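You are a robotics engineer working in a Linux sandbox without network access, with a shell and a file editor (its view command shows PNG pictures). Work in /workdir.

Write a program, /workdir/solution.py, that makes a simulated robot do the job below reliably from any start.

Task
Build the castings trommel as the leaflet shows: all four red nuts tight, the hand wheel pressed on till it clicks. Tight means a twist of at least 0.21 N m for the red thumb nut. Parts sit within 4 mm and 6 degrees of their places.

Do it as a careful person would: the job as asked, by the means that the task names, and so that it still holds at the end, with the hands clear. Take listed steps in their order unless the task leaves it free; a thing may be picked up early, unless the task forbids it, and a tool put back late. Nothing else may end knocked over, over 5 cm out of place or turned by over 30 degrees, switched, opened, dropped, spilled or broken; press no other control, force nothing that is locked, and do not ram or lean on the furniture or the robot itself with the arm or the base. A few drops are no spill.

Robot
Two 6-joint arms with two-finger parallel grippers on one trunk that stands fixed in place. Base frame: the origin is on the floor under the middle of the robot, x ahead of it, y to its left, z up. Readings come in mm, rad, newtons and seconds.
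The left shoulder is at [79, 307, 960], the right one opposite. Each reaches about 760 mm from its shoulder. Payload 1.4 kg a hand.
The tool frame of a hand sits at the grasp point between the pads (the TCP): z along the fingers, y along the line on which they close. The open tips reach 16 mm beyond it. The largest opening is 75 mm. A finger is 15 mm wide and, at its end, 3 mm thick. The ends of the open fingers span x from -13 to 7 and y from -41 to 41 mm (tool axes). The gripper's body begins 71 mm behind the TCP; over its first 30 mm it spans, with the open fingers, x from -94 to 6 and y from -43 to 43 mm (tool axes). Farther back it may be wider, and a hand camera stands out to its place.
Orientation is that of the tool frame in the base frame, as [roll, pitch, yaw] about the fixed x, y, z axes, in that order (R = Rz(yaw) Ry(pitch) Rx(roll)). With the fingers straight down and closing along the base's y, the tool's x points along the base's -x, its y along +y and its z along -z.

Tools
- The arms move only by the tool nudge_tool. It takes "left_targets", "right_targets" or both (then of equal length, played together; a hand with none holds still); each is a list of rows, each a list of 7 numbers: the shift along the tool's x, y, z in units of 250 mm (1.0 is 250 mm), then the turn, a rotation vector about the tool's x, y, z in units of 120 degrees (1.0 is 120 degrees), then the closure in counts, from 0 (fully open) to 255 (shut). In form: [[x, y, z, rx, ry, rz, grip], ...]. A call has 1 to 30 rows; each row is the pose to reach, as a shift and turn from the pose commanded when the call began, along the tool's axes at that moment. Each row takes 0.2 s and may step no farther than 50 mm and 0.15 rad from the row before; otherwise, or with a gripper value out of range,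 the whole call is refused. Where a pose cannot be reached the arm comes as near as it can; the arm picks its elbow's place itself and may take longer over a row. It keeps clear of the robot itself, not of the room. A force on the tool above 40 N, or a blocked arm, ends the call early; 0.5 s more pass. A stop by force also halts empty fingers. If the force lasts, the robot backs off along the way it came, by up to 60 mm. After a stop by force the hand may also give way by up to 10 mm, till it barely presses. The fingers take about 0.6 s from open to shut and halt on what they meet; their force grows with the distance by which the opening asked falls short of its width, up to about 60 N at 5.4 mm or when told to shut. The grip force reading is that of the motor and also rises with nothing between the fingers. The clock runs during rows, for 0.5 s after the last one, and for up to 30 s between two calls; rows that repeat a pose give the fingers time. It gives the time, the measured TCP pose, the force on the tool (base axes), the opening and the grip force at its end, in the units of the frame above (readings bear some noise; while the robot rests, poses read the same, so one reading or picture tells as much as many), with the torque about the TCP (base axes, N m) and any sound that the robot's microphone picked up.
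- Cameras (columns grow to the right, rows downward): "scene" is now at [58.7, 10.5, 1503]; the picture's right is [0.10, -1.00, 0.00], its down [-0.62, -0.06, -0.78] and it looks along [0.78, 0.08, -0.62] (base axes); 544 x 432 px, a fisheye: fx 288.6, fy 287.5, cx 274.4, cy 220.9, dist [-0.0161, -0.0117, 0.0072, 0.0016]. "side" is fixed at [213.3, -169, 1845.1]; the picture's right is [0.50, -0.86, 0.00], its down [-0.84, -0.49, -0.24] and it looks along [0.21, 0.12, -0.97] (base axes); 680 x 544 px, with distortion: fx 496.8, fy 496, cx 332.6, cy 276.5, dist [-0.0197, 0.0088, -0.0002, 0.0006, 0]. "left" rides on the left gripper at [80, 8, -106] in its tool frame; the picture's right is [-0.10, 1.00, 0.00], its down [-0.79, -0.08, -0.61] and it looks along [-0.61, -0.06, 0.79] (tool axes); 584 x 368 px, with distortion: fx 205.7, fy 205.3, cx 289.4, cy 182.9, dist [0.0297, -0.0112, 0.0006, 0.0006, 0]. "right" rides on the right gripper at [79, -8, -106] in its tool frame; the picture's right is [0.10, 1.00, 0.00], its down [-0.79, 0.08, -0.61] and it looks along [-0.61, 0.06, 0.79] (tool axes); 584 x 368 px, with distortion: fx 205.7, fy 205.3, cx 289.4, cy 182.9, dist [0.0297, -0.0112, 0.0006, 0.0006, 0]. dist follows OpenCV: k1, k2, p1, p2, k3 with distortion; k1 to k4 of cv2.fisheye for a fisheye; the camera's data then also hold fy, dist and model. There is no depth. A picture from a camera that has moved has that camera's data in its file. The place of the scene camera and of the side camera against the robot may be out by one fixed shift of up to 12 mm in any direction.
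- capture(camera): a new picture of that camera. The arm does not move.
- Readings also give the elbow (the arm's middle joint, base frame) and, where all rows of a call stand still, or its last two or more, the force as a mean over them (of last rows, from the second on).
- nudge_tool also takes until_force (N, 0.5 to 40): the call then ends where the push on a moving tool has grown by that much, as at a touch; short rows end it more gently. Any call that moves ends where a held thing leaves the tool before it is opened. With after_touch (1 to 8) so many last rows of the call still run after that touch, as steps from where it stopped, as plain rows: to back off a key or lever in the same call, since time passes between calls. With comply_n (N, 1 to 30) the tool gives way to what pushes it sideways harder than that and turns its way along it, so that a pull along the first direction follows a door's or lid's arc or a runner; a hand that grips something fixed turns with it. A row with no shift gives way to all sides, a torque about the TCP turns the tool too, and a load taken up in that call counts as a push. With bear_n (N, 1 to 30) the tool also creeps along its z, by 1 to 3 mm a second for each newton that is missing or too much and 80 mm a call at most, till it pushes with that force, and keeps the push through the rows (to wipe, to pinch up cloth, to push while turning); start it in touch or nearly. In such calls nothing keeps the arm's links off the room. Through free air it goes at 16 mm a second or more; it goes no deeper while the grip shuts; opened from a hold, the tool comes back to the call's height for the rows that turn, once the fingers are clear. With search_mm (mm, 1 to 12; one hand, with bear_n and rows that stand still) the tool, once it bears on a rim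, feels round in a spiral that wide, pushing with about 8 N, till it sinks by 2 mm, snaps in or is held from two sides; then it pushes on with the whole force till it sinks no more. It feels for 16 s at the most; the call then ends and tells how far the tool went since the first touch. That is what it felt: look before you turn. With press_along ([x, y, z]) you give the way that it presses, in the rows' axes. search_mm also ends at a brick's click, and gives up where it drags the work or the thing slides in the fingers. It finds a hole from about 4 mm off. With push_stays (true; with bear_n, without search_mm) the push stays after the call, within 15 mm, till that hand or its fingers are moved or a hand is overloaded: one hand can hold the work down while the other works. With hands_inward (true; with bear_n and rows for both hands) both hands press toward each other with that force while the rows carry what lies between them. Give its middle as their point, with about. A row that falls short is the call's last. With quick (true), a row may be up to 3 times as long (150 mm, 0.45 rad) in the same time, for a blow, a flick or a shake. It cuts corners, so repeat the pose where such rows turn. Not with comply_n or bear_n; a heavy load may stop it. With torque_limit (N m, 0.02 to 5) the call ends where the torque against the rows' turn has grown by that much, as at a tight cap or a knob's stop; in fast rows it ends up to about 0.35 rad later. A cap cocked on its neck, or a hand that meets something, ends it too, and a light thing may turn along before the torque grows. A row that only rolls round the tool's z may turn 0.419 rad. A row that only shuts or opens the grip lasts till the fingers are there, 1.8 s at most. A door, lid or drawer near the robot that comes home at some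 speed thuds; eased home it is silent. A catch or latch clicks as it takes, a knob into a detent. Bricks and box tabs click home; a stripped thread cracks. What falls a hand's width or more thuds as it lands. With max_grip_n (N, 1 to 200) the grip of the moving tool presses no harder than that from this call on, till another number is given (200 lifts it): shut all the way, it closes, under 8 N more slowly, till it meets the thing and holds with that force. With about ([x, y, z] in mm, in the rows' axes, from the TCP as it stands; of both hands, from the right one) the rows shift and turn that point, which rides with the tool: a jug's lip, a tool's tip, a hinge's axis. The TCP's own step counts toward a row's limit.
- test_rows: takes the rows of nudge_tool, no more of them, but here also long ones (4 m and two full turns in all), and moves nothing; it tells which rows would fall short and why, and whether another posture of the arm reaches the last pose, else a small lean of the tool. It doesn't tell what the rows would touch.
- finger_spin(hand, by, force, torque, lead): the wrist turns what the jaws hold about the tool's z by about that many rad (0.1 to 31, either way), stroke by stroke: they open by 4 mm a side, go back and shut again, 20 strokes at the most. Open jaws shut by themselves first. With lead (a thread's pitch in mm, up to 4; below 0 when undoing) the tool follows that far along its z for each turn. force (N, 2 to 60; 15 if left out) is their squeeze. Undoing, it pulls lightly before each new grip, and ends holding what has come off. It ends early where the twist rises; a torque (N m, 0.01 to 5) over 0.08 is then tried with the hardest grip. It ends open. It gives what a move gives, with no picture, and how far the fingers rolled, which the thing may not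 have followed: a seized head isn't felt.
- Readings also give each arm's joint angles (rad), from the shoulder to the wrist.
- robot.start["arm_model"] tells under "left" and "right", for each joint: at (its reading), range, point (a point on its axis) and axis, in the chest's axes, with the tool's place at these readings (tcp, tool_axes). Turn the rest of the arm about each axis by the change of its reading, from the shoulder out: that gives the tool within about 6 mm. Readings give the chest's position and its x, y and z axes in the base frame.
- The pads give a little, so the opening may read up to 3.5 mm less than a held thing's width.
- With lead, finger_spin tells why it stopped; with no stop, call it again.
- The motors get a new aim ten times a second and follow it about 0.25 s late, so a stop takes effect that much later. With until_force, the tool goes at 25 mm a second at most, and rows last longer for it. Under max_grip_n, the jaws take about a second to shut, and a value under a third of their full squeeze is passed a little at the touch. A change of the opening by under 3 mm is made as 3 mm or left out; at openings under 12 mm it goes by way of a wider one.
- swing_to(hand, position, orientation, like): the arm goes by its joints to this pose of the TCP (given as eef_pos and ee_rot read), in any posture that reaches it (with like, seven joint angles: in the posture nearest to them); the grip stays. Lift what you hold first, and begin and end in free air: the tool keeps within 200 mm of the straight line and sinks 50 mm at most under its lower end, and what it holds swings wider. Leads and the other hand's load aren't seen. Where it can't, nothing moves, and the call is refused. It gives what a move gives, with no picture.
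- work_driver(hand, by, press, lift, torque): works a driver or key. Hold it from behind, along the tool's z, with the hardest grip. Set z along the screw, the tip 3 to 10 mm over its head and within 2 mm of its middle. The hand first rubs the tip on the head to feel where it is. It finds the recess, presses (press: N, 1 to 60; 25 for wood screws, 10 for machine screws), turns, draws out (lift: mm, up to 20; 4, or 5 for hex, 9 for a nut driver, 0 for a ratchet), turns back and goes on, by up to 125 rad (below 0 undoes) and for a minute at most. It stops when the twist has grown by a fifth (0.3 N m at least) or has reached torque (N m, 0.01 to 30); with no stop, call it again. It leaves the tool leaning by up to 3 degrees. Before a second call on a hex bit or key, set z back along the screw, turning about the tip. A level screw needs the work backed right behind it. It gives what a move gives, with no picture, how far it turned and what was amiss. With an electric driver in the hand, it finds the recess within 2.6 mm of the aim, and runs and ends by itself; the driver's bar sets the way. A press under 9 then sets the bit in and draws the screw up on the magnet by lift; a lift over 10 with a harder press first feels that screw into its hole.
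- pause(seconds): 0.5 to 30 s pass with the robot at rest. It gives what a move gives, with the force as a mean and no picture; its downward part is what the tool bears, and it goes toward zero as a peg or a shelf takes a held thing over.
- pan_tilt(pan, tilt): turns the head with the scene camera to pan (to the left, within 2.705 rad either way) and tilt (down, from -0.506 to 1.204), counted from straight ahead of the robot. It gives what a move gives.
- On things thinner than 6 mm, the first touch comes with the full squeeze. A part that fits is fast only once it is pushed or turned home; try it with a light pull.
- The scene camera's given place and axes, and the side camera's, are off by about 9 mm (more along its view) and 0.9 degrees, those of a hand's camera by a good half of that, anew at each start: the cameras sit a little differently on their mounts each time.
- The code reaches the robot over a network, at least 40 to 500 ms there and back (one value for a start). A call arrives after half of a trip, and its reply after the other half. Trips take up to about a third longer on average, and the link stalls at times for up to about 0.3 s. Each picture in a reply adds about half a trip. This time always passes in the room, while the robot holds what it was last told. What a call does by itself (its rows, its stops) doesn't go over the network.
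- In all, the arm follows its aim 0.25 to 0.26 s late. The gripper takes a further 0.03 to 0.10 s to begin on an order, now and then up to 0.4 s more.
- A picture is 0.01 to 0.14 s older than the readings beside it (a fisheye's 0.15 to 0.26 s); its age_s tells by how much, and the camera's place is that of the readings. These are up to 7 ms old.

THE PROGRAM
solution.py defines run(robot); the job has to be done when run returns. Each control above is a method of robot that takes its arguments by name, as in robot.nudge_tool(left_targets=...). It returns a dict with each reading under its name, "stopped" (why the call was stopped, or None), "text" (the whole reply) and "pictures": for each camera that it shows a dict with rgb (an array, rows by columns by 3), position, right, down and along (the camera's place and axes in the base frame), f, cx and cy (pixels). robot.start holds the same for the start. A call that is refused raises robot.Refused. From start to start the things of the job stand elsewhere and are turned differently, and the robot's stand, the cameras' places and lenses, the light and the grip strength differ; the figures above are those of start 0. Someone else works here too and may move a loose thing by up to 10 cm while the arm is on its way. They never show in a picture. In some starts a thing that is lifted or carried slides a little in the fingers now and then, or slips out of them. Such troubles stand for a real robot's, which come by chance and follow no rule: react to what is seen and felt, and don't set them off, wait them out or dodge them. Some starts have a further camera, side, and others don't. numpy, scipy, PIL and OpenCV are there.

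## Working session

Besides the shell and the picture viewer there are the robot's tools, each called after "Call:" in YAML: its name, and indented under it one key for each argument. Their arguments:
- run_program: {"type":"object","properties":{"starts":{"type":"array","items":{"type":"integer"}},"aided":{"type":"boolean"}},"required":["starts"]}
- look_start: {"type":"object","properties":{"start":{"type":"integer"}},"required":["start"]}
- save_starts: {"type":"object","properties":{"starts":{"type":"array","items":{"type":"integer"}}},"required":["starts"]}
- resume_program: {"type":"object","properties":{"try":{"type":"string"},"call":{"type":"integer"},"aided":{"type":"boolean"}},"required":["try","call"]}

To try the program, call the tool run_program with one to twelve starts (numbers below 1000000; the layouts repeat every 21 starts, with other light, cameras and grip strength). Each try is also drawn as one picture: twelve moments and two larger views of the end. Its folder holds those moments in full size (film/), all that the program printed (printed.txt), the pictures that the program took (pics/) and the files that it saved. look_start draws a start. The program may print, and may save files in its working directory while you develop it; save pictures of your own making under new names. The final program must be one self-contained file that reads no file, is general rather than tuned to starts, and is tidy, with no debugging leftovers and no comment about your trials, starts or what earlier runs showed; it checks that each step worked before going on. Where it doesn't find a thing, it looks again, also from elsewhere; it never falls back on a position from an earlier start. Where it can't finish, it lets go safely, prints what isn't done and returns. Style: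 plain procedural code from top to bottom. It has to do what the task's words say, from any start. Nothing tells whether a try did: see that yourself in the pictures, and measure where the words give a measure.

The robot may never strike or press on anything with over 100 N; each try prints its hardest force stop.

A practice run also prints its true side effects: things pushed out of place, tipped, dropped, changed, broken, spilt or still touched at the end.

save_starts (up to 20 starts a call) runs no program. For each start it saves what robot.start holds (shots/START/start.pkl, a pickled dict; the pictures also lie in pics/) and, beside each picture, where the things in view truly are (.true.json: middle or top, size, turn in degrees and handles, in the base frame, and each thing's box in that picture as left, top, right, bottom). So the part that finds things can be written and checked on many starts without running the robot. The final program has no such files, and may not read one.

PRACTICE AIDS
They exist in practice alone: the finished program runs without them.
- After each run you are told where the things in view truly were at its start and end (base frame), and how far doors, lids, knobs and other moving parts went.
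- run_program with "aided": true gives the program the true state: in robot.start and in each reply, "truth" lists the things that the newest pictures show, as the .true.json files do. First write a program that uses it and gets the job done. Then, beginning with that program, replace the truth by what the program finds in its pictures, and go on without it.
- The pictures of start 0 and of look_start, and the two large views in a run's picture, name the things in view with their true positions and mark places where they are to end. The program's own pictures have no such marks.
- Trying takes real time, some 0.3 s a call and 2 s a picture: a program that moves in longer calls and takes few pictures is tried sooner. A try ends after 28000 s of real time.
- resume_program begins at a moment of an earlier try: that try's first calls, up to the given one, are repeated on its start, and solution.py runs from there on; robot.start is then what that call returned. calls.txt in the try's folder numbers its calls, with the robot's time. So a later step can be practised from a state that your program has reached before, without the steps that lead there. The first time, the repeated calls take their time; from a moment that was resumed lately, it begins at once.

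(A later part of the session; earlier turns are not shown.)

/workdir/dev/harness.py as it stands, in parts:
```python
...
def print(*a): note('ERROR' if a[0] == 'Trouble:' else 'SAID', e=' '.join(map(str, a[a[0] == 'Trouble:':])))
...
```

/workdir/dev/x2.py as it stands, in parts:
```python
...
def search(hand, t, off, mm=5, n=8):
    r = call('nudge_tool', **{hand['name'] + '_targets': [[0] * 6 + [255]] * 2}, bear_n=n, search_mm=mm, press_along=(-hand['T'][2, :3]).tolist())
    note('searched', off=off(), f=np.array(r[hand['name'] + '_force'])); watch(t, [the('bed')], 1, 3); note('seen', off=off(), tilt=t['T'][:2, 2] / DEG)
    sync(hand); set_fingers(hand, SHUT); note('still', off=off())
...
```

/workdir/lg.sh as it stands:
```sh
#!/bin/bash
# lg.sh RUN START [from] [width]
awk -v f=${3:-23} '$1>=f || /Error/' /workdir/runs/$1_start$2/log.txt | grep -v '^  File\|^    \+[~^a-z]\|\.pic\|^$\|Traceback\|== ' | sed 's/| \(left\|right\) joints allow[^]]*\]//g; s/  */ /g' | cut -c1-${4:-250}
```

```bash
cd /workdir && cat src/k_work.py src/l_job.py dev/x4.py
```

```text
# ---------------------------------------------------------------- the bed

FEET = np.array([(x, y, 0) for x in (-140, 140) for y in (-80, 80)])
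HANDLES = np.array([(x, y, 34) for x, y in STUDS])
STUD_GRASPS = (spins(24)[:, None] @ [grasp['G'] for grasp in pinches([DOWN], 7, 12, flips=[0], most=10)]).reshape(-1, 4, 4)


def plan_drag(beds):
    """The best grasps for the two hands on the two studs while the bed goes through these poses, and their cost."""
    bed, choices, big = the('bed'), [], RADII > 9
    for hand, handle in zip(WORLD['hands'], HANDLES):
        tools = at(*apply(beds, handle).T)[:, None] @ STUD_GRASPS
        costs = np.max([tool_costs(hand, row, 22.0, 5 * Z, obstacles(bed) + [dict(bed, T=T), ROOM]) for row, T in zip(tools, beds)], 0)
        costs += 4 * np.maximum(0.45 - joint_room(joints_for(hand, tools)), 0).max(0)
        best = np.argsort(costs)[:40]
        ends = tools[[0, -1]][:, best]
        balls = [balls_of(hand, joints_for(hand, row), 22.0)[:, big] for row in np.r_[tools[:, best], shifted(ends, way_back(ends))]]
        choices.append((costs[best], tools[0, best], np.float32(balls)))
    (left_costs, left_tools, left_balls), (right_costs, right_tools, right_balls) = choices
    gap = np.min([(norm(a[:, None, :, None] - b[None, :, None]) - RADII[big] - RADII[big, None]).min((2, 3))
                  for a, b in zip(left_balls, right_balls)], 0)
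    costs = left_costs[:, None] + right_costs + np.where(gap > 12, 0.003 * np.maximum(55 - gap, 0) ** 2, np.inf)
    i, k = np.unravel_index(costs.argmin(), costs.shape)
    note('drag option', cost=costs[i, k], gap=gap[i, k], tilts=np.array([angle(T[:3, 2], -Z) for T in (left_tools[i], right_tools[k])]) / DEG)
    return costs[i, k], [inv(bed['T']) @ left_tools[i], inv(bed['T']) @ right_tools[k]]


def drag_bed(goal):
    """Slides the bed by its two studs as far toward the goal as one hold allows."""
    bed, hands = the('bed'), WORLD['hands']
    for share in (1, 0.55, 0.3):
        end = between(bed['T'], goal, share)
        cost, grasps = plan_drag(np.array([between(bed['T'], end, s) for s in np.linspace(0, 1, 6)]))
        if cost < 4:
            break
    if cost == np.inf:
        raise RuntimeError('the hands cannot both reach the bed')
    for hand, grasp in sorted(zip(hands, grasps), key=lambda pair: -(bed['T'] @ pair[1])[0, 3]):
        reach_for(hand, bed, grasp, 22.0)
        set_fingers(hand, SHUT, max_grip_n=200)
    start, tools, pull = bed['T'], [hand['T'] for hand in hands], 9.0
    first = apply(start, HANDLES)
    now = start
    for _ in range(40):
        way = norm(apply(end, HANDLES) - apply(now, HANDLES)).max()
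        if way < 6 or min(hand['width'] for hand in hands) < 2:
            break
        ahead = between(now, end, min(15 / way, 1))
        slide, step = unit(apply(ahead, FEET) - apply(now, FEET)), apply(ahead, HANDLES) - apply(now, HANDLES)
        moment, arms = np.cross(FEET @ now[:3, :3].T, slide).mean(0), HANDLES * X @ ahead[:3, :3].T
        forces = pull / 2 * (slide.mean(0) + np.cross(moment, arms) / norm(arms[0]) ** 2) * [1, 1, 0]
        forces *= min(25 / norm(forces).max(), 1)
        together(hands, [leading(hand, [shifted(tool, by)], force)[0]
                         for hand, tool, by, force in zip(hands, tools, apply(ahead, HANDLES) - first, forces)])
        studs = np.array([apply(hand['T'] @ inv(tool), point) for hand, tool, point in zip(hands, tools, first)])
        missing = ((apply(ahead, HANDLES) - studs) * step).sum() / np.sqrt(2 * (step ** 2).sum())
        pull = np.clip(pull + 0.15 * missing, 4, 40)
        now = at(*studs.mean(0)[:2], start[2, 3]) @ rz(np.arctan2(*(studs[1] - studs[0])[1::-1]))
        note('drag', now=np.r_[now[:2, 3], yaw_of(now) / DEG], pull=pull, F=norm(forces), z=studs[:, 2] - first[:, 2], w=np.array([h['width'] for h in hands]))
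    ease(hands)
    suppose(bed, now, spread(6, 6, 0.3, 0.1, 0.1, 4), bed)
    for board in things_of('left_board', 'right_board'):
        board['found'] = False
    for hand in hands:
        measure(snapshot(hand['camera']), [bed], 0.3, rough=2)
    for board in things_of('left_board', 'right_board'):
        loosen(board, spread(10, 10, 0.1, 0.05, 0.05, 3))
    for hand in hands:
        open_up(hand)
    note('dragged', bed=np.r_[bed['T'][:2, 3], yaw_of(bed['T']) / DEG], end=np.r_[end[:2, 3], yaw_of(end) / DEG])


def place_bed():
    """Turns the bed to face the robot and draws it within easy reach, once the parts in its way are set aside."""
    bed, front = the('bed'), the('table')['T'][0, 3]
    y, near = (the('left_board')['T'][1, 3] + the('right_board')['T'][1, 3]) / 2, np.clip(front + 110, 410, 430)
    if abs(wrap(yaw_of(bed['T']) + PI / 2)) < 12 * DEG and bed['T'][0, 3] < near + 48:
        return
    stages = [at(near, y, bed['T'][2, 3]) @ rz(-PI / 2)]
    if abs(wrap(yaw_of(bed['T']) + PI / 2)) > 25 * DEG:
        stages.insert(0, at(max(min(bed['T'][0, 3], front + 175) - near, 0)) @ stages[0])
    WORLD['sweep'] = [between(A, B, s) for A, B in zip([bed['T']] + stages, stages) for s in np.linspace(0, 1, 15)]
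    for thing in sorted(things_of(*dict.fromkeys(KIT)), key=lambda thing: -centre_of(thing)[2]):
        if thing['found'] and under_bed(apply(thing['T'], skin_of(thing)), 10).any() and ground_under(apply(thing['T'], skin_of(thing))).min() == TABLE:
            pick_up(thing, plan_transfer(thing, at(z=1) @ free_spots(thing, 1000)[:40], 31 * Z))
            put_away(thing)
    for hand in WORLD['hands']:
        park(hand)
    for stage, most in zip(stages, (40, 25)[-len(stages):]):
        for _ in range(4):
            if norm(apply(stage, HANDLES) - apply(bed['T'], HANDLES)).max() > most:
                drag_bed(stage)
    WORLD['sweep'] = []
    take_stock()


# ---------------------------------------------------------------- the nuts

THREAD = 7.5
TIGHT = 0.42
RUNNING_GRIP = 10.0
STRIDE = 0.24


def plan_strokes(nut, seat):
    """The hand, its first pose in the frame of the nut's seat, and the angle of the longest clear clockwise stroke."""
    grasps, options = np.array([grasp['G'] for grasp in GRASPS['nut']]), []
    poses = at(z=1) @ spins(48)[::-1, None] @ grasps
    for hand in WORLD['hands']:
        costs = tool_costs(hand, seat @ poses, 39.0, 8 * Z, obstacles(nut) + [ROOM], poses.size)
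        for count in range(5, 26):
            rows = (np.arange(48)[:, None] + np.arange(count)) % 48
            worth = count * (1 - 1.3 * (grasps[:, 0, 2] ** 2 + grasps[:, 1, 2] ** 2)) / (1 + 0.6 * costs[rows].max(1))
            first, k = np.unravel_index(worth.argmax(), worth.shape)
            options.append((worth.max(), hand, poses[first, k], (count - 1) * PI / 24))
    worth, hand, grasp, sweep = max(options, key=lambda option: option[0])
    note('plan strokes', hand=hand['name'], cost=sweep / DEG, k=int(round(angle(grasp[:3, 2], -Z) / DEG)), spot=False, closing=np.arctan2(grasp[1, 1], grasp[0, 1]) / DEG)
    if worth == 0:
        raise RuntimeError('there is no room to turn a nut')
    return hand, grasp, sweep


def stroke(hand, seat, grasp, begin, end, grip):
    """Opens the fingers, turns them about the nut to the first angle, shuts them and turns the nut on to the second."""
    now = end / 2 + wrap(-yaw_of(inv(seat) @ hand['T'] @ inv(grasp)) - end / 2)
    back, forth = (np.linspace(a, b, int(abs(b - a) / STRIDE) + 2)[1:] for a, b in ((now, begin), (begin, end)))
    rows = list(plain_pose(hand, leading(hand, seat @ rz(-np.r_[back, forth]) @ grasp, -Z)))
    rows = [hand['aim']] + rows[:len(back)] + [rows[len(back) - 1]] * 2 + rows[len(back):]
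    return play([(hand, rows, [38.0] * (len(back) + 2) + [SHUT] * (len(forth) + 1))], quick=True, max_grip_n=grip, torque_limit=1.0)


def creep(hand, seat, grasp, sweep, most):
    """Turns the nut on in small steps with the hardest grip, at most till the twist reads this much. Returns the twist."""
    stroke(hand, seat, grasp, sweep / 2 - 0.3, sweep / 2 - 0.3, 200)
    tool, turn, out = inv(seat) @ hand['T'], 0.0, []
    while turn < 0.6 and hand['torque'][2] < most:
        turn += np.clip((most + 0.15 - hand['torque'][2]) / 10, 0.02, 0.06)
        follow(hand, leading(hand, [seat @ rz(-turn) @ tool]))
        out.append('%.0f:%.0f' % (-yaw_of(inv(seat) @ hand['T'] @ inv(tool)) / DEG, 100 * hand['torque'][2]))
    note('snug', w=hand['width'], r=' '.join(out))
    reading = hand['torque'][2]
    ease([hand])
    return reading


def nut_height(hand, nut, goal):
    """Measures how high the nut is over its seat."""
    bed, height = goal['base'], offset_of(nut, goal)[2]
    suppose(nut, bed['T'] @ goal['place'] @ at(z=height) @ rz(yaw_of(inv(bed['T']) @ hand['T'] @ ACROSS)), spread(0.4, 0.4, 2, 0.7, 0.7, 15), bed, bed)
    if not measure(look(hand['camera'], bed), [nut], 0.3)['good'] and not inspect(nut):
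        suppose(nut, nut['T'], NUDGED, GROUND)
        nut['found'] = False
        raise RuntimeError('a nut has come off')
    note('nut height', h=offset_of(nut, goal)[2])
    return offset_of(nut, goal)[2]


def screw_on(nut, goal):
    """Sets the nut on its thread, runs it down with a grip so light that it slips at the seat, and tightens it."""
    bed = goal['base']
    if not nut['on']:
        mount(nut, dict(goal, place=goal['place'] @ at(z=THREAD)))
    hand, grasp, sweep = plan_strokes(nut, bed['T'] @ goal['place'])
    park(other_hand(hand))
    reach_for(hand, bed, goal['place'] @ grasp, 38.0)
    seat, turned_by, tight = bed['T'] @ goal['place'], 0.0, False
    friction = np.clip(creep(hand, seat, grasp, sweep, TIGHT), 0.05, 0.3)
    while not tight:
        if turned_by > 11 * 2 * PI:
            raise RuntimeError('a nut does not get tight')
        free = stroke(hand, seat, grasp, 0.0, sweep, RUNNING_GRIP)
        turned_by += sweep
        note('stroke', by=turned_by / 2 / PI, M=hand['torque'][2], w=hand['width'], miss=twist_of(hand['T'] @ inv(seat @ rz(-sweep) @ grasp), apply(seat, 11 * Z)) / [1, 1, 1, DEG, DEG, DEG])
        if not free or hand['torque'][2] > friction + 0.17 or turned_by > 9 * 2 * PI:
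            tight = creep(hand, seat, grasp, sweep, friction + TIGHT) >= friction + TIGHT
    open_up(hand)
    suppose(nut, seat, NUDGED, bed, bed)
    if nut_height(hand, nut, goal) > 3:
        raise RuntimeError('a nut has stuck above its seat')


# ---------------------------------------------------------------- the hand wheel

def hold_drum(hand, drum):
    """Takes the drum by the top of its ring at the feed end and holds it down on the rollers."""
    costs, tools = pick_costs(hand, drum, drum['T'], [dict(grasp, G=at(z=-85) @ grasp['G']) for grasp in GRASPS['drum']])
    if costs.min() == np.inf:
        raise RuntimeError('the drum cannot be held')
    reach_for(hand, drum, inv(drum['T']) @ tools.reshape(-1, 4, 4)[(costs - 0.5 * tools[..., 2, 3]).argmin()], 28.0)
    set_fingers(hand, SHUT, max_grip_n=200)
    if not 5 < hand['width'] < 13:
        raise RuntimeError('the fingers missed the drum')
    tool = hand['T']
    together([hand], leading(hand, [shifted(tool, -Z)], -6 * Z), 0.02)
    return tool


def centre_drum(hand, tool):
    """Slides the drum, which the hand holds by its ring, to the middle of its play between the flanges."""
    bed, push = the('bed'), 0.0
    for _ in range(8):
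        look(hand['camera'], bed)
        miss = STUDS[0][0] - apply(inv(bed['T']) @ hand['T'], PADS)[0]
        note('centre', miss=miss)
        if abs(miss) < 1.0:
            break
        push = np.clip(push + 0.3 * miss, -4, 4) * (push * miss >= 0)
        along = bed['T'][:3, 0]
        glide(hand, shifted(tool, (miss + (hand['T'] - tool)[:3, 3] @ along) * along), 2, push * along)


def press_on(wheel, goal):
    """Presses the wheel onto the shaft till it clicks, while the other hand holds the drum against it."""
    drum = goal['base']
    fetch(wheel, goal)
    hand, goal = wheel['hand'], bring_over(wheel, goal)
    helper, axis, clicks = other_hand(hand), axis_of(goal), WORLD['clicks']
    approach(hand, tool_at(wheel, goal, goal['entry'] + 8), 12 * axis)
    look_on(wheel, goal, hand['camera'])
    ring = hold_drum(helper, drum)
    enter(wheel, goal)
    seat(wheel, goal)
    for force in range(4, 32, 3):
        height = offset_of(wheel, goal)[2]
        if WORLD['clicks'] > clicks or height > 13 - force > 0:
            break
        together([hand, helper], [leading(hand, [tool_at(wheel, goal, max(height, 0) - 1)], -force * axis)[0],
                                  leading(helper, [shifted(ring, -Z)], (force - 2) * axis - (5 + 0.35 * force) * Z)[0]], 0.02)
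        note('press', F=force, off=offset_of(wheel, goal), tilt=misfit(wheel, goal)[1] / DEG, helper=(helper['T'] - ring)[:3, 3], w=helper['width'])
    ease([hand, helper])
    note('eased', off=offset_of(wheel, goal), helper=(helper['T'] - ring)[:3, 3])
    if WORLD['clicks'] == clicks:
        glide(hand, tool_at(wheel, goal, goal['entry'] + 10), 4)
        if offset_of(wheel, goal)[2] > goal['entry']:
            raise RuntimeError('the wheel did not click')
    open_up(hand)
    suppose(wheel, drum['T'] @ goal['place'], NUDGED / 4, drum, drum)
    centre_drum(helper, ring)
    open_up(helper)


# ---------------------------------------------------------------- the job

# The leaflet's steps: what is done, to which part, its place on the bed (the wheel's on the drum), and from what height it goes on.
STEPS = ([(mount, 'stand', at(*p, 14), 28.5) for p in STUDS] + [(screw_on, 'nut', at(*p, 26), 9) for p in STUDS]
         + [(mount, 'roller', at(x, y, 58.7) @ ry(PI / 2), 26) for x in (85, -85) for y in (42, -42)]
         + [(mount, kind, at(x, 0, 14), 5) for kind, x in (('black_pan', -33.9), ('orange_pan', 33.9), ('white_pan', 126.2))]
         + [(mount, 'post', at(*p, 14), 126) for p in RODS] + [(mount, 'brush', at(0, 67.2, 108), 32)]
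         + [(screw_on, 'nut', at(*p, 124), 9) for p in RODS]
         + [(mount, 'drum', at(-90, 0, 115.8) @ ry(PI / 2), 5), (mount, 'hopper', at(-124.8, 0, 14), 24), (press_on, 'wheel', at(z=192), 12)])


def clear_hands():
    """Lets go of whatever the hands hold, a loose thing on a free spot, and takes them out of the way."""
    hands = WORLD['hands']
    ease([hand for hand in hands if hand['opening'] == SHUT] or hands)
    for hand in hands:
        if not hand['holds'] and clearance(hand, hand['q'][None], hand['width'], obstacles(), alone=True)[0] < 8:
            open_up(hand)
    for hand in sorted(hands, key=lambda hand: bool(hand['holds'])):
        if hand['holds']:
            put_away(hand['holds'])
        park(hand)


def persist(action, *arguments, tries=5):
    """Does a step, and begins it anew with clear hands if it goes wrong. Tells whether it worked."""
    for attempt in range(tries):
        try:
            if attempt:
                clear_hands()
            action(*arguments)
            return True
        except (RuntimeError, WORLD['robot'].Refused) as trouble:
            print('Trouble:', trouble)
    return False


def do_step(action, thing, goal):
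    loosen(the('bed'), spread(0.7, 0.7, 0.05, 0.02, 0.02, 0.25))
    mind_tall_things()
    action(thing, goal)


def build():
    """Goes through the leaflet. Returns the kinds of the parts that are not in place."""
    if not (persist(take_stock) and persist(place_bed)):
        return [kind for _, kind, _, _ in STEPS]
    for number, (action, kind, place, entry) in enumerate(STEPS):
        goal = dict(base=the('drum' if kind == 'wheel' else 'bed'), place=place, entry=entry)
        thing = min((thing for thing in things_of(kind) if not thing['on']),
                    key=lambda thing: (not thing['found'], norm(offset_of(thing, goal))))
        if not persist(do_step, action, thing, goal):
            return [kind for _, kind, _, _ in STEPS[number:]]
    return []


def run(robot):
    wake_up(robot)
    undone = build()
    persist(clear_hands)
    print('Not done: ' + ', '.join(undone) if undone else 'The trommel is built.')
def creep_test(s):
    _, nut, goal = s; bed = the('bed'); hand, grasp, sweep = plan_strokes(nut, bed['T'] @ goal['place'])
    reach_for(hand, bed, goal['place'] @ rz(-sweep / 2) @ grasp, 38.0); seat = bed['T'] @ goal['place']
    for way, n in ((-1, 14), (1, 28), (1, 28)):
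        a = sweep / 2 - 0.3 * way; stroke(hand, seat, grasp, a, a, 200); tool = inv(seat) @ hand['T']; out = []
        for k in range(1, n):
            follow(hand, leading(hand, [seat @ rz(-0.03 * k * way) @ tool]))
            out.append('%.0f:%.0f' % (-yaw_of(inv(seat) @ hand['T'] @ inv(tool)) / DEG, 100 * hand['torque'][2]))
            if hand['torque'][2] > 2.2: break
        note('creep', w=hand['width'], r=' '.join(out)); top = hand['torque'][2]; ease([hand])
        if top > 2.2: break
    open_up(hand)
def experiment(robot):
    global RUNNING_GRIP, STRIDE
    begin(robot)
    if START < 21: persist(place_bed, tries=2); do(0, 1, 8, 17)
    if START in (33, 54, 75, 117):
        RUNNING_GRIP, STRIDE = {33: (8, 0.24), 54: (14, 0.24), 75: (10, 0.34), 117: (20, 0.3)}[START]
        creep_test(do(*{33: (0, 2), 54: (1, 3), 75: (0, 2), 117: (11, 12, 13, 15)}[START]))
    if START in (180, 201): do(0, 1, 4, 5, 6, 7, 16); do(18, tries=1)
    persist(clear_hands)
```

```bash
cd /workdir && ./lg.sh 013 33 60 230 | cut -c1-230 | head -90
```

```text
 60 151 down off=[-1.5 -0.1 0.1]
 63 155 misfit nut found=True shift=[-0.4 -0.3 0.3] turn=0.71
 63 155 plan strokes hand=left cost=45.00 k=20 spot=False closing=-157.50
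 67 164 at grasp miss=[0.8 1.4 1.3]
 80 176 snug w=28.70 r=3:17 5:5 8:10 11:5 13:9 16:17 19:13 21:21 22:21 24:29 25:38 26:51
 82 181 stroke by=0.12 M=0.17 w=27.50 miss=[-1.3 0.6 -1.1 -0.1 -0. -0. ]
 83 184 stroke by=0.25 M=0.15 w=27.50 miss=[-1.7 0.2 -2. 0.3 0.2 -0. ]
 84 188 stroke by=0.38 M=0.15 w=27.50 miss=[-1.6 0.1 -2.1 0.3 0.2 -0.1]
 85 192 stroke by=0.50 M=0.11 w=27.50 miss=[-1.1 0.6 -0.8 -0.1 0.3 -0.2]
 86 196 stroke by=0.62 M=0.20 w=27.50 miss=[-1.2 0.5 -0.8 -0. 0.2 0.2]
 87 200 stroke by=0.75 M=0.18 w=27.50 miss=[-1.2 0.4 -0.9 -0. 0.1 -0.1]
 88 204 stroke by=0.88 M=0.16 w=27.50 miss=[-1.4 0.6 -2.4 -0. 0.2 0.2]
 89 208 stroke by=1.00 M=0.16 w=27.50 miss=[-1.8 0.9 -1.3 0.2 0.5 0.1]
 90 212 stroke by=1.12 M=0.15 w=27.50 miss=[-1.4 0.5 -1. 0. 0.3 -0.1]
 91 216 stroke by=1.25 M=0.13 w=27.50 miss=[-2. 0.3 -1.4 0.3 0.4 0.1]
 92 219 stroke by=1.37 M=0.15 w=27.50 miss=[-1.5 0.1 -0.7 0.2 0.1 0.2]
 93 223 stroke by=1.50 M=0.14 w=27.50 miss=[-1.2 0.8 -2.2 -0.1 0.3 -0. ]
 94 227 stroke by=1.63 M=0.12 w=27.50 miss=[-1.7 -0.1 -1.1 0.2 0.2 -0. ]
 95 231 stroke by=1.75 M=0.20 w=27.50 miss=[-1.5 1.2 -1.7 0.2 0.2 0. ]
 96 235 stroke by=1.88 M=0.13 w=27.50 miss=[-0.3 -0.2 -1.3 -0. -0.1 0. ]
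 97 239 stroke by=2.00 M=0.11 w=27.50 miss=[-0.5 -0.5 -1.6 0.1 -0. 0.2]
 98 242 stroke by=2.13 M=0.13 w=27.50 miss=[-1.4 0.8 -1.2 0.3 0.2 0.2]
 99 247 stroke by=2.25 M=0.14 w=27.50 miss=[-1.5 0.8 -1.6 0.1 0.4 -0. ]
 100 251 stroke by=2.38 M=0.04 w=27.50 miss=[-0.9 0.1 -0.5 -0.1 0. -0. ]
 101 254 stroke by=2.50 M=0.08 w=27.50 miss=[-2.2 -0.4 -2.7 0.1 0.2 -0.3]
 102 258 stroke by=2.63 M=0.11 w=27.50 miss=[-1.6 0.8 -1.8 0. 0.2 0. ]
 103 262 stroke by=2.75 M=0.10 w=27.50 miss=[-1.2 0.1 -1.6 0.3 0.1 0.2]
 104 266 stroke by=2.88 M=0.13 w=27.50 miss=[-0.7 0.5 -1.3 -0. 0.1 -0. ]
 105 270 stroke by=3.00 M=0.13 w=27.50 miss=[-1.6 0.8 -2. 0. 0.2 -0. ]
 106 274 stroke by=3.13 M=0.14 w=27.50 miss=[-1.6 0.7 -1.2 -0.2 0.2 -0.2]
 107 278 stroke by=3.25 M=0.15 w=27.50 miss=[-0.5 0.3 -1. -0.1 0.1 -0. ]
 108 282 stroke by=3.38 M=0.15 w=27.50 miss=[-1.5 0.5 -1.2 -0. 0.2 0.2]
 109 285 stroke by=3.50 M=0.16 w=27.50 miss=[-1.3 0.3 -1.2 0.1 0.2 0. ]
 110 289 stroke by=3.63 M=0.09 w=27.50 miss=[-0.8 0.2 -2.3 0.4 0. 0. ]
 111 293 stroke by=3.75 M=0.18 w=27.50 miss=[-1.6 0.8 -1.3 0. 0.2 -0. ]
 112 297 stroke by=3.88 M=0.13 w=27.50 miss=[-1.5 0.4 -1.4 0. 0. -0.2]
 113 300 stroke by=4.00 M=0.16 w=27.50 miss=[-1.7 0.6 -1.3 0.1 0.4 0.1]
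 114 304 stroke by=4.13 M=0.10 w=27.50 miss=[-1.3 0.1 -2.1 0.2 0.2 0.1]
 115 308 stroke by=4.25 M=0.15 w=27.50 miss=[-2. 0.8 -1.1 0.1 0.4 -0.1]
 116 312 stroke by=4.38 M=0.03 w=27.50 miss=[-0.6 0.1 -1.3 -0.2 -0.1 0.1]
 117 316 stroke by=4.50 M=0.15 w=27.50 miss=[-1.1 0.5 -0.7 -0. 0. -0.1]
 118 320 stroke by=4.63 M=0.13 w=27.50 miss=[-1.3 0.9 -1.5 0.1 0.2 0.1]
 119 324 stroke by=4.75 M=0.16 w=27.50 miss=[-1. 0.8 -2.2 0. 0.2 0. ]
 120 327 stroke by=4.88 M=0.10 w=27.50 miss=[-1.2 0.6 -1.3 -0. 0.1 -0.1]
 121 331 stroke by=5.00 M=0.14 w=27.50 miss=[-1.3 0.5 -1.1 0.2 0.2 0.2]
 122 335 stroke by=5.13 M=0.17 w=27.50 miss=[-1.3 0.7 -1.6 -0. 0. 0. ]
 123 339 stroke by=5.25 M=0.14 w=27.50 miss=[-2. 0.1 -1.8 0.1 0.1 0.2]
 124 343 stroke by=5.38 M=0.15 w=27.50 miss=[-1.6 0.3 -1.2 0.3 0.2 -0.1]
 125 347 stroke by=5.50 M=0.17 w=27.50 miss=[-1.1 0.6 -0.9 0.1 0.1 -0.2]
 126 351 stroke by=5.63 M=0.13 w=27.50 miss=[-2.1 0.1 -0.6 0.1 0.1 -0. ]
 127 355 stroke by=5.75 M=0.13 w=27.50 miss=[-1.6 0.4 -1.2 0.2 0.3 -0.1]
 128 358 stroke by=5.88 M=0.19 w=27.50 miss=[-1.1 0.5 -1.1 0. 0.3 0.1]
 129 363 stroke by=6.00 M=0.27 w=28.20 miss=[-1.6 0.4 -1.7 -0.2 0.5 1.7]
 130 368 stroke by=6.13 M=0.18 w=28.20 miss=[-0.3 0.4 -1.6 -0.3 0.2 0.8]
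 131 372 stroke by=6.25 M=0.11 w=28.10 miss=[-0.5 -0.1 -1.2 -0.3 0.1 0.9]
 132 376 stroke by=6.38 M=0.18 w=28.10 miss=[-1.1 0.6 -1.2 -0.2 0.3 0.8]
 133 381 stroke by=6.50 M=0.13 w=28.10 miss=[ 0.1 -0.5 -1.1 -0.1 -0.1 0.7]
 134 385 stroke by=6.62 M=0.14 w=28.10 miss=[-0.4 0. -1.4 -0.2 0.2 0.6]
 135 390 stroke by=6.75 M=0.15 w=28.10 miss=[-0.4 0.2 -1.1 -0.2 -0. 0.7]
 136 394 stroke by=6.87 M=0.12 w=28.10 miss=[ 0.1 0. -1.5 -0.2 -0.2 0.4]
 137 398 stroke by=7.00 M=0.14 w=27.90 miss=[-2. 1.1 -1.7 -0.2 0.4 0.7]
 138 403 stroke by=7.12 M=0.17 w=27.90 miss=[-0.3 0.2 -0.8 -0.2 -0. 0.4]
 139 407 stroke by=7.25 M=0.15 w=27.70 miss=[-0.3 -0.2 -1.5 -0.1 -0.1 0.7]
 140 411 stroke by=7.37 M=0.08 w=27.50 miss=[ 1.8 -0.9 -1.3 -0.3 -0.3 0.4]
 141 416 stroke by=7.50 M=0.06 w=27.70 miss=[-2.6 0.6 -1.6 0.1 0.5 0.2]
 142 421 stroke by=7.62 M=0.09 w=27.50 miss=[ 0.8 -0.5 -1.3 -0.3 -0.3 0.2]
 143 426 stroke by=7.75 M=0.01 w=27.50 miss=[-1.8 0.8 -1.6 0. 0.4 0.1]
 144 430 stroke by=7.87 M=0.08 w=27.50 miss=[-0.5 -0.1 -0.3 -0.1 -0.1 0.3]
 145 435 !! nudge_tool stopped=stopped in row 11 (left hand): the held thing left the tool; the commanded pose is now the measured one text=left joints allow a turn about the tool's z of: [2.094, -2.094] | stopped in row 11 (left 
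 145 435 stroke by=8.00 M=0.03 w=27.50 miss=[-0.4 0. -1.2 -0.1 0. -0. ]
 152 442 snug w=27.70 r=1:45 3:47 5:70 6:62 7:68 8:85
 156 448 nut height h=0.35
 156 448 plan strokes hand=left cost=45.00 k=20 spot=False closing=-157.50
 160 456 at grasp miss=[-1.7 1.2 -0.4]
 174 469 creep w=28.20 r=-0:-25 -1:-43 -2:-51 -4:-62 -6:-28 -8:-56 -10:-34 -12:-52 -14:-27 -15:-27 -18:-28 -19:-23 -22:-33
 203 496 creep w=28.10 r=1:20 2:18 4:32 5:41 7:44 8:31 10:35 11:36 13:55 15:62 16:51 18:49 19:54 20:71 22:55 24:67 25:76 27:74 28:74 30:82 32:74 34:80 35:86 38:49 40:54 42:48 44:40
 232 524 creep w=28.70 r=0:40 2:34 3:27 6:7 7:33 8:48 9:71 10:50 11:88 12:78 14:87 15:95 17:100 18:106 20:102 21:122 23:124 25:107 26:102 28:110 30:106 32:106 33:104 35:95 37:114 39:105 41:91
```

```bash
cd /workdir && cat src/g_move.py
```

```text
# ---------------------------------------------------------------- keeping clear

FINGER_BALLS = np.array([(x, r, z, r) for z, x0, r, n in ((14.5, -8, 1.5, 3), (9, -12, 1.8, 4), (3, -16, 2.2, 4), (-4, -21, 2.6, 4),
                                                         (-12, -28, 3.3, 5), (-21, -37, 4.7, 5), (-32, -50, 7, 5), (-44, -70, 10, 5))
                         for x in np.linspace(x0 + r, 7.5 - r, n)] + [(x, 12, -60, 14) for x in np.linspace(-86, -4, 5)])
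HAND_BALLS = np.array([(x, y, -80, 19) for x in np.linspace(-84, -9, 4) for y in (-28, 0, 28)]
                      + [(-44, 0, -120, 35), (-44, 0, -165, 35), (15, 0, -117, 14), (38, 0, -117, 14), (60, 0, -117, 15), (87, 0, -116, 23)])
LINK_BALLS = [(4, (-65, 0, 0), 40), (3, (-45, 0, 35), 40), (3, (0, 0, 0), 48), (2, (-60, 0, 180), 38), (2, (-60, 0, 110), 38),
              (2, (-20, 0, 20), 65), (1, (0, 0, 170), 42), (1, (0, 0, 90), 42), (1, (0, 0, 0), 62)]
RADII = np.r_[FINGER_BALLS[:, 3], FINGER_BALLS[:, 3], HAND_BALLS[:, 3], [r for _, _, r in LINK_BALLS]]
ROOM = dict(T=np.eye(4), shape=make_shape([('grey', box(-120, 180, -435, 435, 796, 868)), ('grey', box(-90, 45, -80, 80, 0, 1500)),
                                           ('grey', rod(76, 860, 965, at(60, 300))), ('grey', rod(76, 860, 965, at(60, -300))),
                                           ('grey', box(0, 1200, 800, 900, 0, 1500)), ('grey', box(0, 1200, -900, -720, 0, 1500))], 500))


def gaps(points, radii, things, far=40.0):
    """For each ball its distance from the nearest of the things, up to far."""
    flat, r = points.reshape(-1, 3).astype(np.float32), np.broadcast_to(radii, points.shape[:-1]).ravel()
    gap, low, high = np.full(len(flat), far), flat.min(0, initial=1e4), flat.max(0, initial=-1e4)
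    for thing in things:
        shape, centre = thing['shape'], centre_of(thing)
        if norm(np.clip(centre, low, high) - centre) < shape['radius'] + far + 65:
            local = apply(inv(thing['T']).astype(np.float32), flat)
            x, y, z = (np.abs(local - np.float32(shape['centre'])) - np.float32(shape['half'])).T
            near = np.flatnonzero(np.maximum(np.maximum(x, y), z) - r < gap)
            for k in np.array_split(near, len(near) // 4000 + 1)[:len(near)]:
                d = np.maximum.reduceat(local[k] @ np.float32(shape['planes'][:, :3].T) - np.float32(shape['walls']), shape['first'], 1)
                gap[k] = np.minimum(gap[k], np.maximum(d[:, 0::2], -d[:, 1::2]).min(1) - r[k])
    return gap.reshape(points.shape[:-1])


def balls_of(hand, q, opening):
    """The centres of balls that fill the fingers, the hand and the arm, for each row of joint angles."""
    base, tool = frame_errors(hand)
    frames = links(hand, q + joint_errors(q) @ hand['errors'][6:16])
    T, finger = base @ frames[-1] @ tool, FINGER_BALLS[:, :3] + np.multiply.outer(opening, Y)[..., None, :] / 2
    arm = np.stack([apply(base @ frames[k], p) for k, p, _ in LINK_BALLS], 1)
    return np.concatenate([apply(T, finger), apply(T, finger * [1, -1, 1]), apply(T, HAND_BALLS[:, :3]), arm], 1)


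def obstacles(*but):
    return [thing for thing in known() if not thing['hand'] and not any(thing is other for other in but)] + [ROOM]


def skin_of(thing):
    points = thing['shape']['points']
    return points[::len(points) // 150 + 1]


def clearance(hand, q, opening, things, carried=None, alone=False):
    """For each row of joint angles, how far the arm and what it carries stay from things, itself and the other arm."""
    balls = balls_of(hand, q, opening)
    gap, big = gaps(balls[:, :-3], RADII[:-3], things).min(1), np.r_[1, 41, np.flatnonzero(RADII > 9)]
    pairs = [(big[:-9], balls[:, -3:], RADII[-3:])]
    if not alone:
        other = other_hand(hand)
        pairs.append((big, balls_of(other, other['q'][None], other['width'])[:, big], RADII[big]))
    for mine, theirs, radii in pairs:
        gap = np.minimum(gap, (norm(balls[:, mine, None] - theirs[:, None]) - RADII[mine, None] - radii).min((1, 2)))
    if carried:
        skin = apply(true_pose(hand, q) @ carried['local'], skin_of(carried))
        gap = np.minimum(gap, gaps(skin, 0.0, things).min(1))
        gap = np.minimum(gap, (norm(skin[:, ::5, None] - balls[:, None, -6:]) - RADII[-6:]).min((1, 2)))
    return gap


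def other_hand(hand):
    return WORLD['hands'][hand is WORLD['hands'][0]]


def joint_room(q):
    """How far the joints are from their limits, and the elbow from being straight."""
    return np.minimum(np.minimum(q - LOWEST, HIGHEST - q).min(-1), 0.5 * (q[..., 2] - ELBOW_BEND - 0.25))


# ---------------------------------------------------------------- moving

SHUT = 0.0
PARKED = np.array([0.35, -0.3, 1.5, 1.2, 0, 0])
BACKLASH = np.array([5, 9, 9, 8, 5, 5]) / 1000
STIFFNESS = np.array([80, 80, 80, 10, 10, 10]) * 1000.0
LEAST = LOWEST + [0, 0, 0.3, 0, 0, 0]


def call(name, **arguments):
    reply = getattr(WORLD['robot'], name)(**arguments)
    if 't' in reply:
        note_readings(reply)
    WORLD['clicks'] += any(line.startswith('heard') and 'click' in line for line in reply['text'].split('\n'))
    return reply


def play(moves, **options):
    """Plays (hand, poses, openings) together, one row for each pose. Tells whether all the rows ran."""
    count = max(len(poses) for _, poses, _ in moves)
    for first in range(0, count, 30):
        targets = {}
        for hand, poses, openings in moves:
            k = np.arange(first, min(first + 30, count)).clip(0, len(poses) - 1)
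            steps, openings = inv(hand['aim']) @ np.asarray(poses)[k], np.broadcast_to(openings, len(poses))[k]
            turns = Rotation.from_matrix(steps[:, :3, :3]).as_rotvec() / (120 * DEG)
            targets[hand['name'] + '_targets'] = np.c_[steps[:, :3, 3] / 250, turns, np.clip(255 - 3.4 * openings, 0, 255)].tolist()
            hand.update(aim=poses[k[-1]], opening=openings[-1])
        reply = call('nudge_tool', **targets, **options)
        if reply['stopped'] or 'out of reach' in reply['text']:
            for hand, _, _ in moves:
                hand['aim'] = plain_pose(hand, hand['q'])
            return False
    return True


def rows_to(start, poses, stride=45.0):
    """The poses, with more put between them where they lie over a stride apart."""
    rows = []
    for A, B in zip([start] + list(poses), poses):
        d = twist_of(B @ inv(A), A[:3, 3])
        count = int(max(norm(d[:3]) / stride, norm(d[3:]) / 0.14)) + 1
        rows += [between(A, B, (k + 1) / count) for k in range(count)]
    return rows


def follow(hand, q, opening=None, stride=45.0):
    rows = rows_to(hand['aim'], plain_pose(hand, np.clip(q, LEAST, HIGHEST)), stride)
    done, thing = play([(hand, rows, hand['opening'] if opening is None else opening)]), hand['holds']
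    if thing and not done:
        set_fingers(hand, SHUT)
    if thing and hand['width'] < min(0.5 * hand['grip'], 4):
        suppose(thing, thing['T'], spread(20, 20, 20, 20, 20, 20), GROUND)
        thing['found'], hand['holds'] = False, None
        raise RuntimeError('the ' + thing['kind'] + ' slipped out of the fingers')
    return done


def together(hands, goals, stride=0.03):
    """Takes the aims of the arms evenly to these joint angles."""
    ends = np.array([(plain_joints(hand, hand['aim']), np.clip(q, LEAST, HIGHEST)) for hand, q in zip(hands, goals)])
    count = int(np.abs(np.diff(ends, axis=1)).max() / stride) + 2
    return play([(hand, rows_to(hand['aim'], plain_pose(hand, np.linspace(*pair, count + 1)[1:])), hand['opening'])
                 for hand, pair in zip(hands, ends)])


def ease(hands):
    """Lets the arms stop pressing."""
    for _ in range(3):
        if max(np.abs((plain_joints(hand, hand['aim']) - hand['q']) / BACKLASH).max() for hand in hands) > 3:
            together(hands, [hand['q'] for hand in hands], 0.05)


def set_fingers(hand, opening, **options):
    play([(hand, [hand['aim']] * 2, opening)], **options)


def spaced(hand, corners, stride, eased=False):
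    """Joint angles along a broken line, about a stride apart for the hand."""
    dense = np.concatenate([np.linspace(a, b, 12) for a, b in zip(corners, corners[1:])])
    poses = plain_pose(hand, dense)
    turns = norm(np.diff(poses[:, :3, :3], axis=0).reshape(-1, 9)) / 2 ** 0.5
    way = np.r_[0, np.cumsum(np.maximum(norm(np.diff(poses[:, :3, 3], axis=0)), 320 * turns) + 1e-6)]
    steps = np.ones(int(way[-1] / stride) + 1)
    marks = np.cumsum(np.r_[0.35, 0.7, steps[2:], 0.65, 0.3, 0.1] if eased else np.r_[0, steps])
    return np.stack([np.interp(marks / marks[-1] * way[-1], way, column) for column in dense.T], 1)


def route(hand, goal, opening):
    """A clear broken line of joint angles to the goal: straight, or lifted and drawn in at either end."""
    lift, draw, things = np.array([0, -1, 0, 1, 0, 0]), np.array([0, -0.5, 1, -0.5, 0, 0]), obstacles()
    ends = np.array([hand['q'], goal])
    heights = true_pose(hand, ends)[:, 2, 3]
    detours = [np.zeros((2, 6))] + [np.outer(np.maximum(top - heights, 25) / 430, lift) + back * draw
                                    for back in (0, 0.5) for top in (0, 860, 920, 980, 1050, 1130)]
    detours += [np.outer(RANDOM.uniform(0, 0.8, 2), lift) + np.outer(RANDOM.uniform(-0.3, 1, 2), draw) + RANDOM.normal(size=(2, 6)) * 0.15
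                for _ in range(40)]
    best = (-np.inf, None)
    for detour in detours:
        corners = np.r_[ends[:1], np.clip(ends + detour, LOWEST + [0.02, 0.02, 0.5, 0.02, 0.02, 0.02], HIGHEST - 0.02), ends[1:]]
        q = spaced(hand, corners, 16)
        gap, count = clearance(hand, q, opening, things, hand['holds']), np.arange(len(q))
        due = np.minimum(np.minimum(gap[0] + 3 * count, gap[-1] + 3 * count[::-1]) - 1, 24)
        if gap.min() > min(gap[0], gap[-1], 8) - 2:
            best = max(best, ((gap - due).min(), corners), key=lambda option: option[0])
        if best[0] > -1:
            break
    if best[1] is None:
        raise RuntimeError('no clear way for the ' + hand['name'] + ' arm')
    return best[1]


def travel(hand, goal, opening=None):
    """Takes the arm to these joint angles along a clear way."""
    opening = hand['opening'] if opening is None else opening
    for _ in range(3):
        corners = route(hand, goal, max(opening, hand['width'] * bool(hand['holds'])))
        if follow(hand, np.r_[spaced(hand, corners, 42, eased=True), [goal]], opening):
            return
    raise RuntimeError('the ' + hand['name'] + ' arm was stopped on its way')


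def park(hand):
    goal = PARKED * [hand['side'], 1, 1, 1, 1, 1]
    if np.abs(hand['q'] - goal).max() > 0.1:
        travel(hand, goal)


def shifted(T, by):
    return at(*np.moveaxis(by, -1, 0)) @ T


def approach(hand, T, back, stride=9.0, free=True, force=None):
    """Brings the tool in a straight line from T + back to T, each joint coming from one side so that its lag is known."""
    count = int(norm(back) / stride) + 2
    left = np.r_[1, np.linspace(1, 0, count + 1)[:-1], 0.5 / count, 0.15 / count, 0]
    q = joints_for(hand, shifted(T, np.outer(left, back)))
    lag = BACKLASH * np.sign(q[-1] - q[-4] + 1e-9)
    q += np.outer(np.minimum(np.arange(len(q)).clip(1) * 1.1 - 2.6, 1), lag)
    if force is not None:
        q = np.r_[q, q[-1] + np.outer([0.3, 0.7, 1], force @ jacobian(hand, q[-1])[:3] / STIFFNESS)]
    if follow(hand, q, stride=20) and free and force is None:
        hand['aim'] = plain_pose(hand, hand['q'] + lag)


def leading(hand, poses, force=np.zeros(3)):
    """Joint angles to command, so that the tool goes through the poses against the joints' friction and presses with the force."""
    q = joints_for(hand, np.array(poses))
    lag = np.clip(8 * np.diff(q, axis=0, prepend=[hand['q']]), -BACKLASH, BACKLASH)
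    return q + lag + np.array([force @ jacobian(hand, row)[:3] for row in q]) / STIFFNESS


def glide(hand, T, stride=10.0, force=np.zeros(3)):
    """Moves the tool in a straight line from where it is to T."""
    return follow(hand, leading(hand, rows_to(hand['T'], [between(hand['T'], T, 0.06), T], stride), force))
```

```bash
cd /workdir && cat > tmp/nl.py <<'E'
import sys,re
for a in sys.argv[1:]:
    print('==',a); buf=[]
    def fl():
        if buf: print('  strokes:',' '.join(buf[:2]),'...',' '.join(buf[-18:])); buf.clear()
    for l in open(f'/workdir/runs/{a}/log.txt'):
        m=re.search(r'(\d+) +stroke by=(\S+) M=(\S+) w=(\S+) miss=\[(.*)\]',l)
        if m: buf.append('%s:%d/%s/%.1f'%(m[2],100*float(m[3]),m[4][:4],float(m[5].split()[-1])));continue
        if re.search('snug|creep|nut height|plan strokes|ERROR|!!|Trouble',l): fl(); print(re.sub(' +',' ',l)[:260].rstrip())
    fl()
E
python3 tmp/nl.py 013_start54 013_start75 013_start117
```

```text
== 013_start54
 59 152 plan strokes hand=left cost=45.00 k=20 spot=False closing=-157.50
 77 177 snug w=29.10 r=3:-1 6:10 9:10 12:4 15:9 17:17 19:12 21:20 23:25 25:29 26:36 27:31 28:42
  strokes: 0.12:10/29.1/0.1 0.25:11/28.8/0.3 ... 6.50:23/29.1/1.4 6.62:22/29.1/1.3 6.75:24/29.1/1.4 6.87:30/29.1/1.3 7.00:22/29.1/1.5 7.12:23/29.1/1.7 7.25:21/29.1/1.3 7.37:22/29.1/1.3 7.50:25/29.1/1.6 7.62:17/29.1/1.2 7.75:30/29.1/1.5 7.87:15/29.1/1.3 8.00:28/29.1/1.5 8.12:25/29.1/1.5 8.25:22/29.1/1.4 8.37:23/29.1/1.7 8.50:28/29.1/1.7 8.62:53/28.8/2.9
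 155 469 snug w=28.80 r=1:37 3:58 4:58 6:60 7:61 9:68 10:74
 159 474 nut height h=0.22
 159 474 plan strokes hand=left cost=45.00 k=20 spot=False closing=-157.50
 177 498 creep w=26.90 r=-1:-6 -2:-32 -3:-42 -4:-63 -5:-57 -7:-56 -9:-55 -11:-59 -13:-62 -15:-41 -16:-41 -18:-41 -21:-27
 206 528 creep w=26.90 r=0:27 2:50 3:41 5:58 6:32 9:32 11:32 13:17 15:16 15:32 17:44 18:40 20:49 21:50 23:45 25:71 26:59 27:72 29:63 30:78 32:75 33:77 35:96 37:87 38:93 40:97 41:78
 235 559 creep w=27.20 r=0:35 1:53 1:76 2:87 3:99 5:103 7:100 8:94 10:97 12:84 13:107 15:93 17:91 19:87 21:93 23:81 25:80 26:75 28:90 31:65 32:60 35:68 37:49 39:45 41:35 43:36 44:31
== 013_start75
 55 122 plan strokes hand=left cost=60.00 k=20 spot=False closing=-150.00
 73 147 snug w=29.10 r=3:19 5:1 8:17 11:16 13:7 16:4 19:18 21:18 23:10 26:10 29:16 31:8 34:8
  strokes: 0.17:18/29.4/0.3 0.33:14/27.7/0.4 ... 3.33:15/27.6/0.5 3.50:16/29.3/0.4 3.67:15/29.3/0.6 3.83:10/27.6/0.4 4.00:11/29.1/0.6 4.17:13/29.3/0.2 4.33:13/27.6/0.5 4.50:13/29.1/0.4 4.67:13/29.1/0.2 4.83:12/27.6/0.4 5.00:17/29.1/0.3 5.17:9/29.1/0.6 5.33:12/27.6/0.4 5.50:15/29.3/0.4 5.67:20/29.3/0.2 5.83:12/27.6/0.5 6.00:23/28.1/2.0 6.17:26/28.1/1.5
 115 291 snug w=27.40 r=1:28 2:47 4:43 5:62
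 119 296 nut height h=0.48
 119 296 plan strokes hand=left cost=60.00 k=20 spot=False closing=-150.00
 137 318 creep w=28.10 r=-0:-20 -2:-37 -3:-37 -5:-30 -7:-35 -9:-32 -10:-21 -13:-33 -14:-17 -17:-16 -18:-13 -20:-13 -22:-14
 166 346 creep w=28.70 r=1:6 2:4 4:15 6:16 7:27 9:18 10:22 13:22 14:25 16:26 17:31 19:30 20:38 22:40 23:58 25:49 26:51 28:54 30:73 31:58 32:64 34:65 36:72 37:71 39:67 41:74 43:68
 195 374 creep w=27.60 r=0:28 1:48 2:60 4:52 6:34 8:33 10:22 13:11 14:33 14:42 15:64 16:72 18:76 19:78 21:93 22:89 23:95 25:98 27:109 28:108 30:98 31:102 33:96 34:121 36:122 38:122 40:139
== 013_start117
 97 224 plan strokes hand=left cost=97.50 k=35 spot=False closing=-165.00
 115 246 snug w=28.70 r=3:12 6:11 8:9 11:5 14:13 17:11 20:10 22:5 25:19 27:8 30:9 33:10 36:13
  strokes: 0.27:-2/27.5/-0.6 0.54:-14/27.8/-0.5 ... 2.71:16/28.7/-0.4 2.98:13/29.3/-0.4 3.25:16/29.6/-0.4 3.52:0/29.0/-0.5 3.79:10/27.8/-0.2 4.06:-5/27.5/-0.2 4.33:15/28.4/-0.4 4.60:17/29.0/-0.3 4.87:16/29.6/-0.2 5.15:10/29.0/0.0 5.42:8/28.1/-0.3 5.69:4/27.3/-0.1 5.96:-5/27.3/0.0 6.23:17/28.4/0.4 6.50:26/28.4/0.2 6.77:23/28.4/0.0 7.04:13/28.4/0.0 7.31:45/29.0/1.3
 147 384 snug w=26.70 r=3:17 5:17 8:52 8:63
 151 389 nut height h=0.67
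 151 389 plan strokes hand=left cost=97.50 k=35 spot=False closing=-165.00
 169 409 creep w=27.80 r=-0:-53 -1:-47 -2:-78 -4:-52 -6:-56 -7:-54 -10:-35 -11:-45 -13:-32 -15:-48 -17:-35 -19:-23 -21:-39
 198 436 creep w=26.70 r=1:16 3:11 5:22 5:46 6:76 7:72 8:81 9:99 10:106 12:122 13:118 15:116 17:148 18:159 21:107 23:80 25:104 27:78 29:100 31:79 32:72 36:30 38:38 40:27 41:27 43:35 45:38
 227 462 creep w=27.00 r=0:32 3:33 4:35 6:-1 8:19 8:36 10:50 11:73 12:90 13:104 14:105 15:135 17:126 18:143 19:115 21:143 24:105 26:86 28:82 30:69 32:82 34:66 35:67 39:26 42:25 43:28 45:29
```

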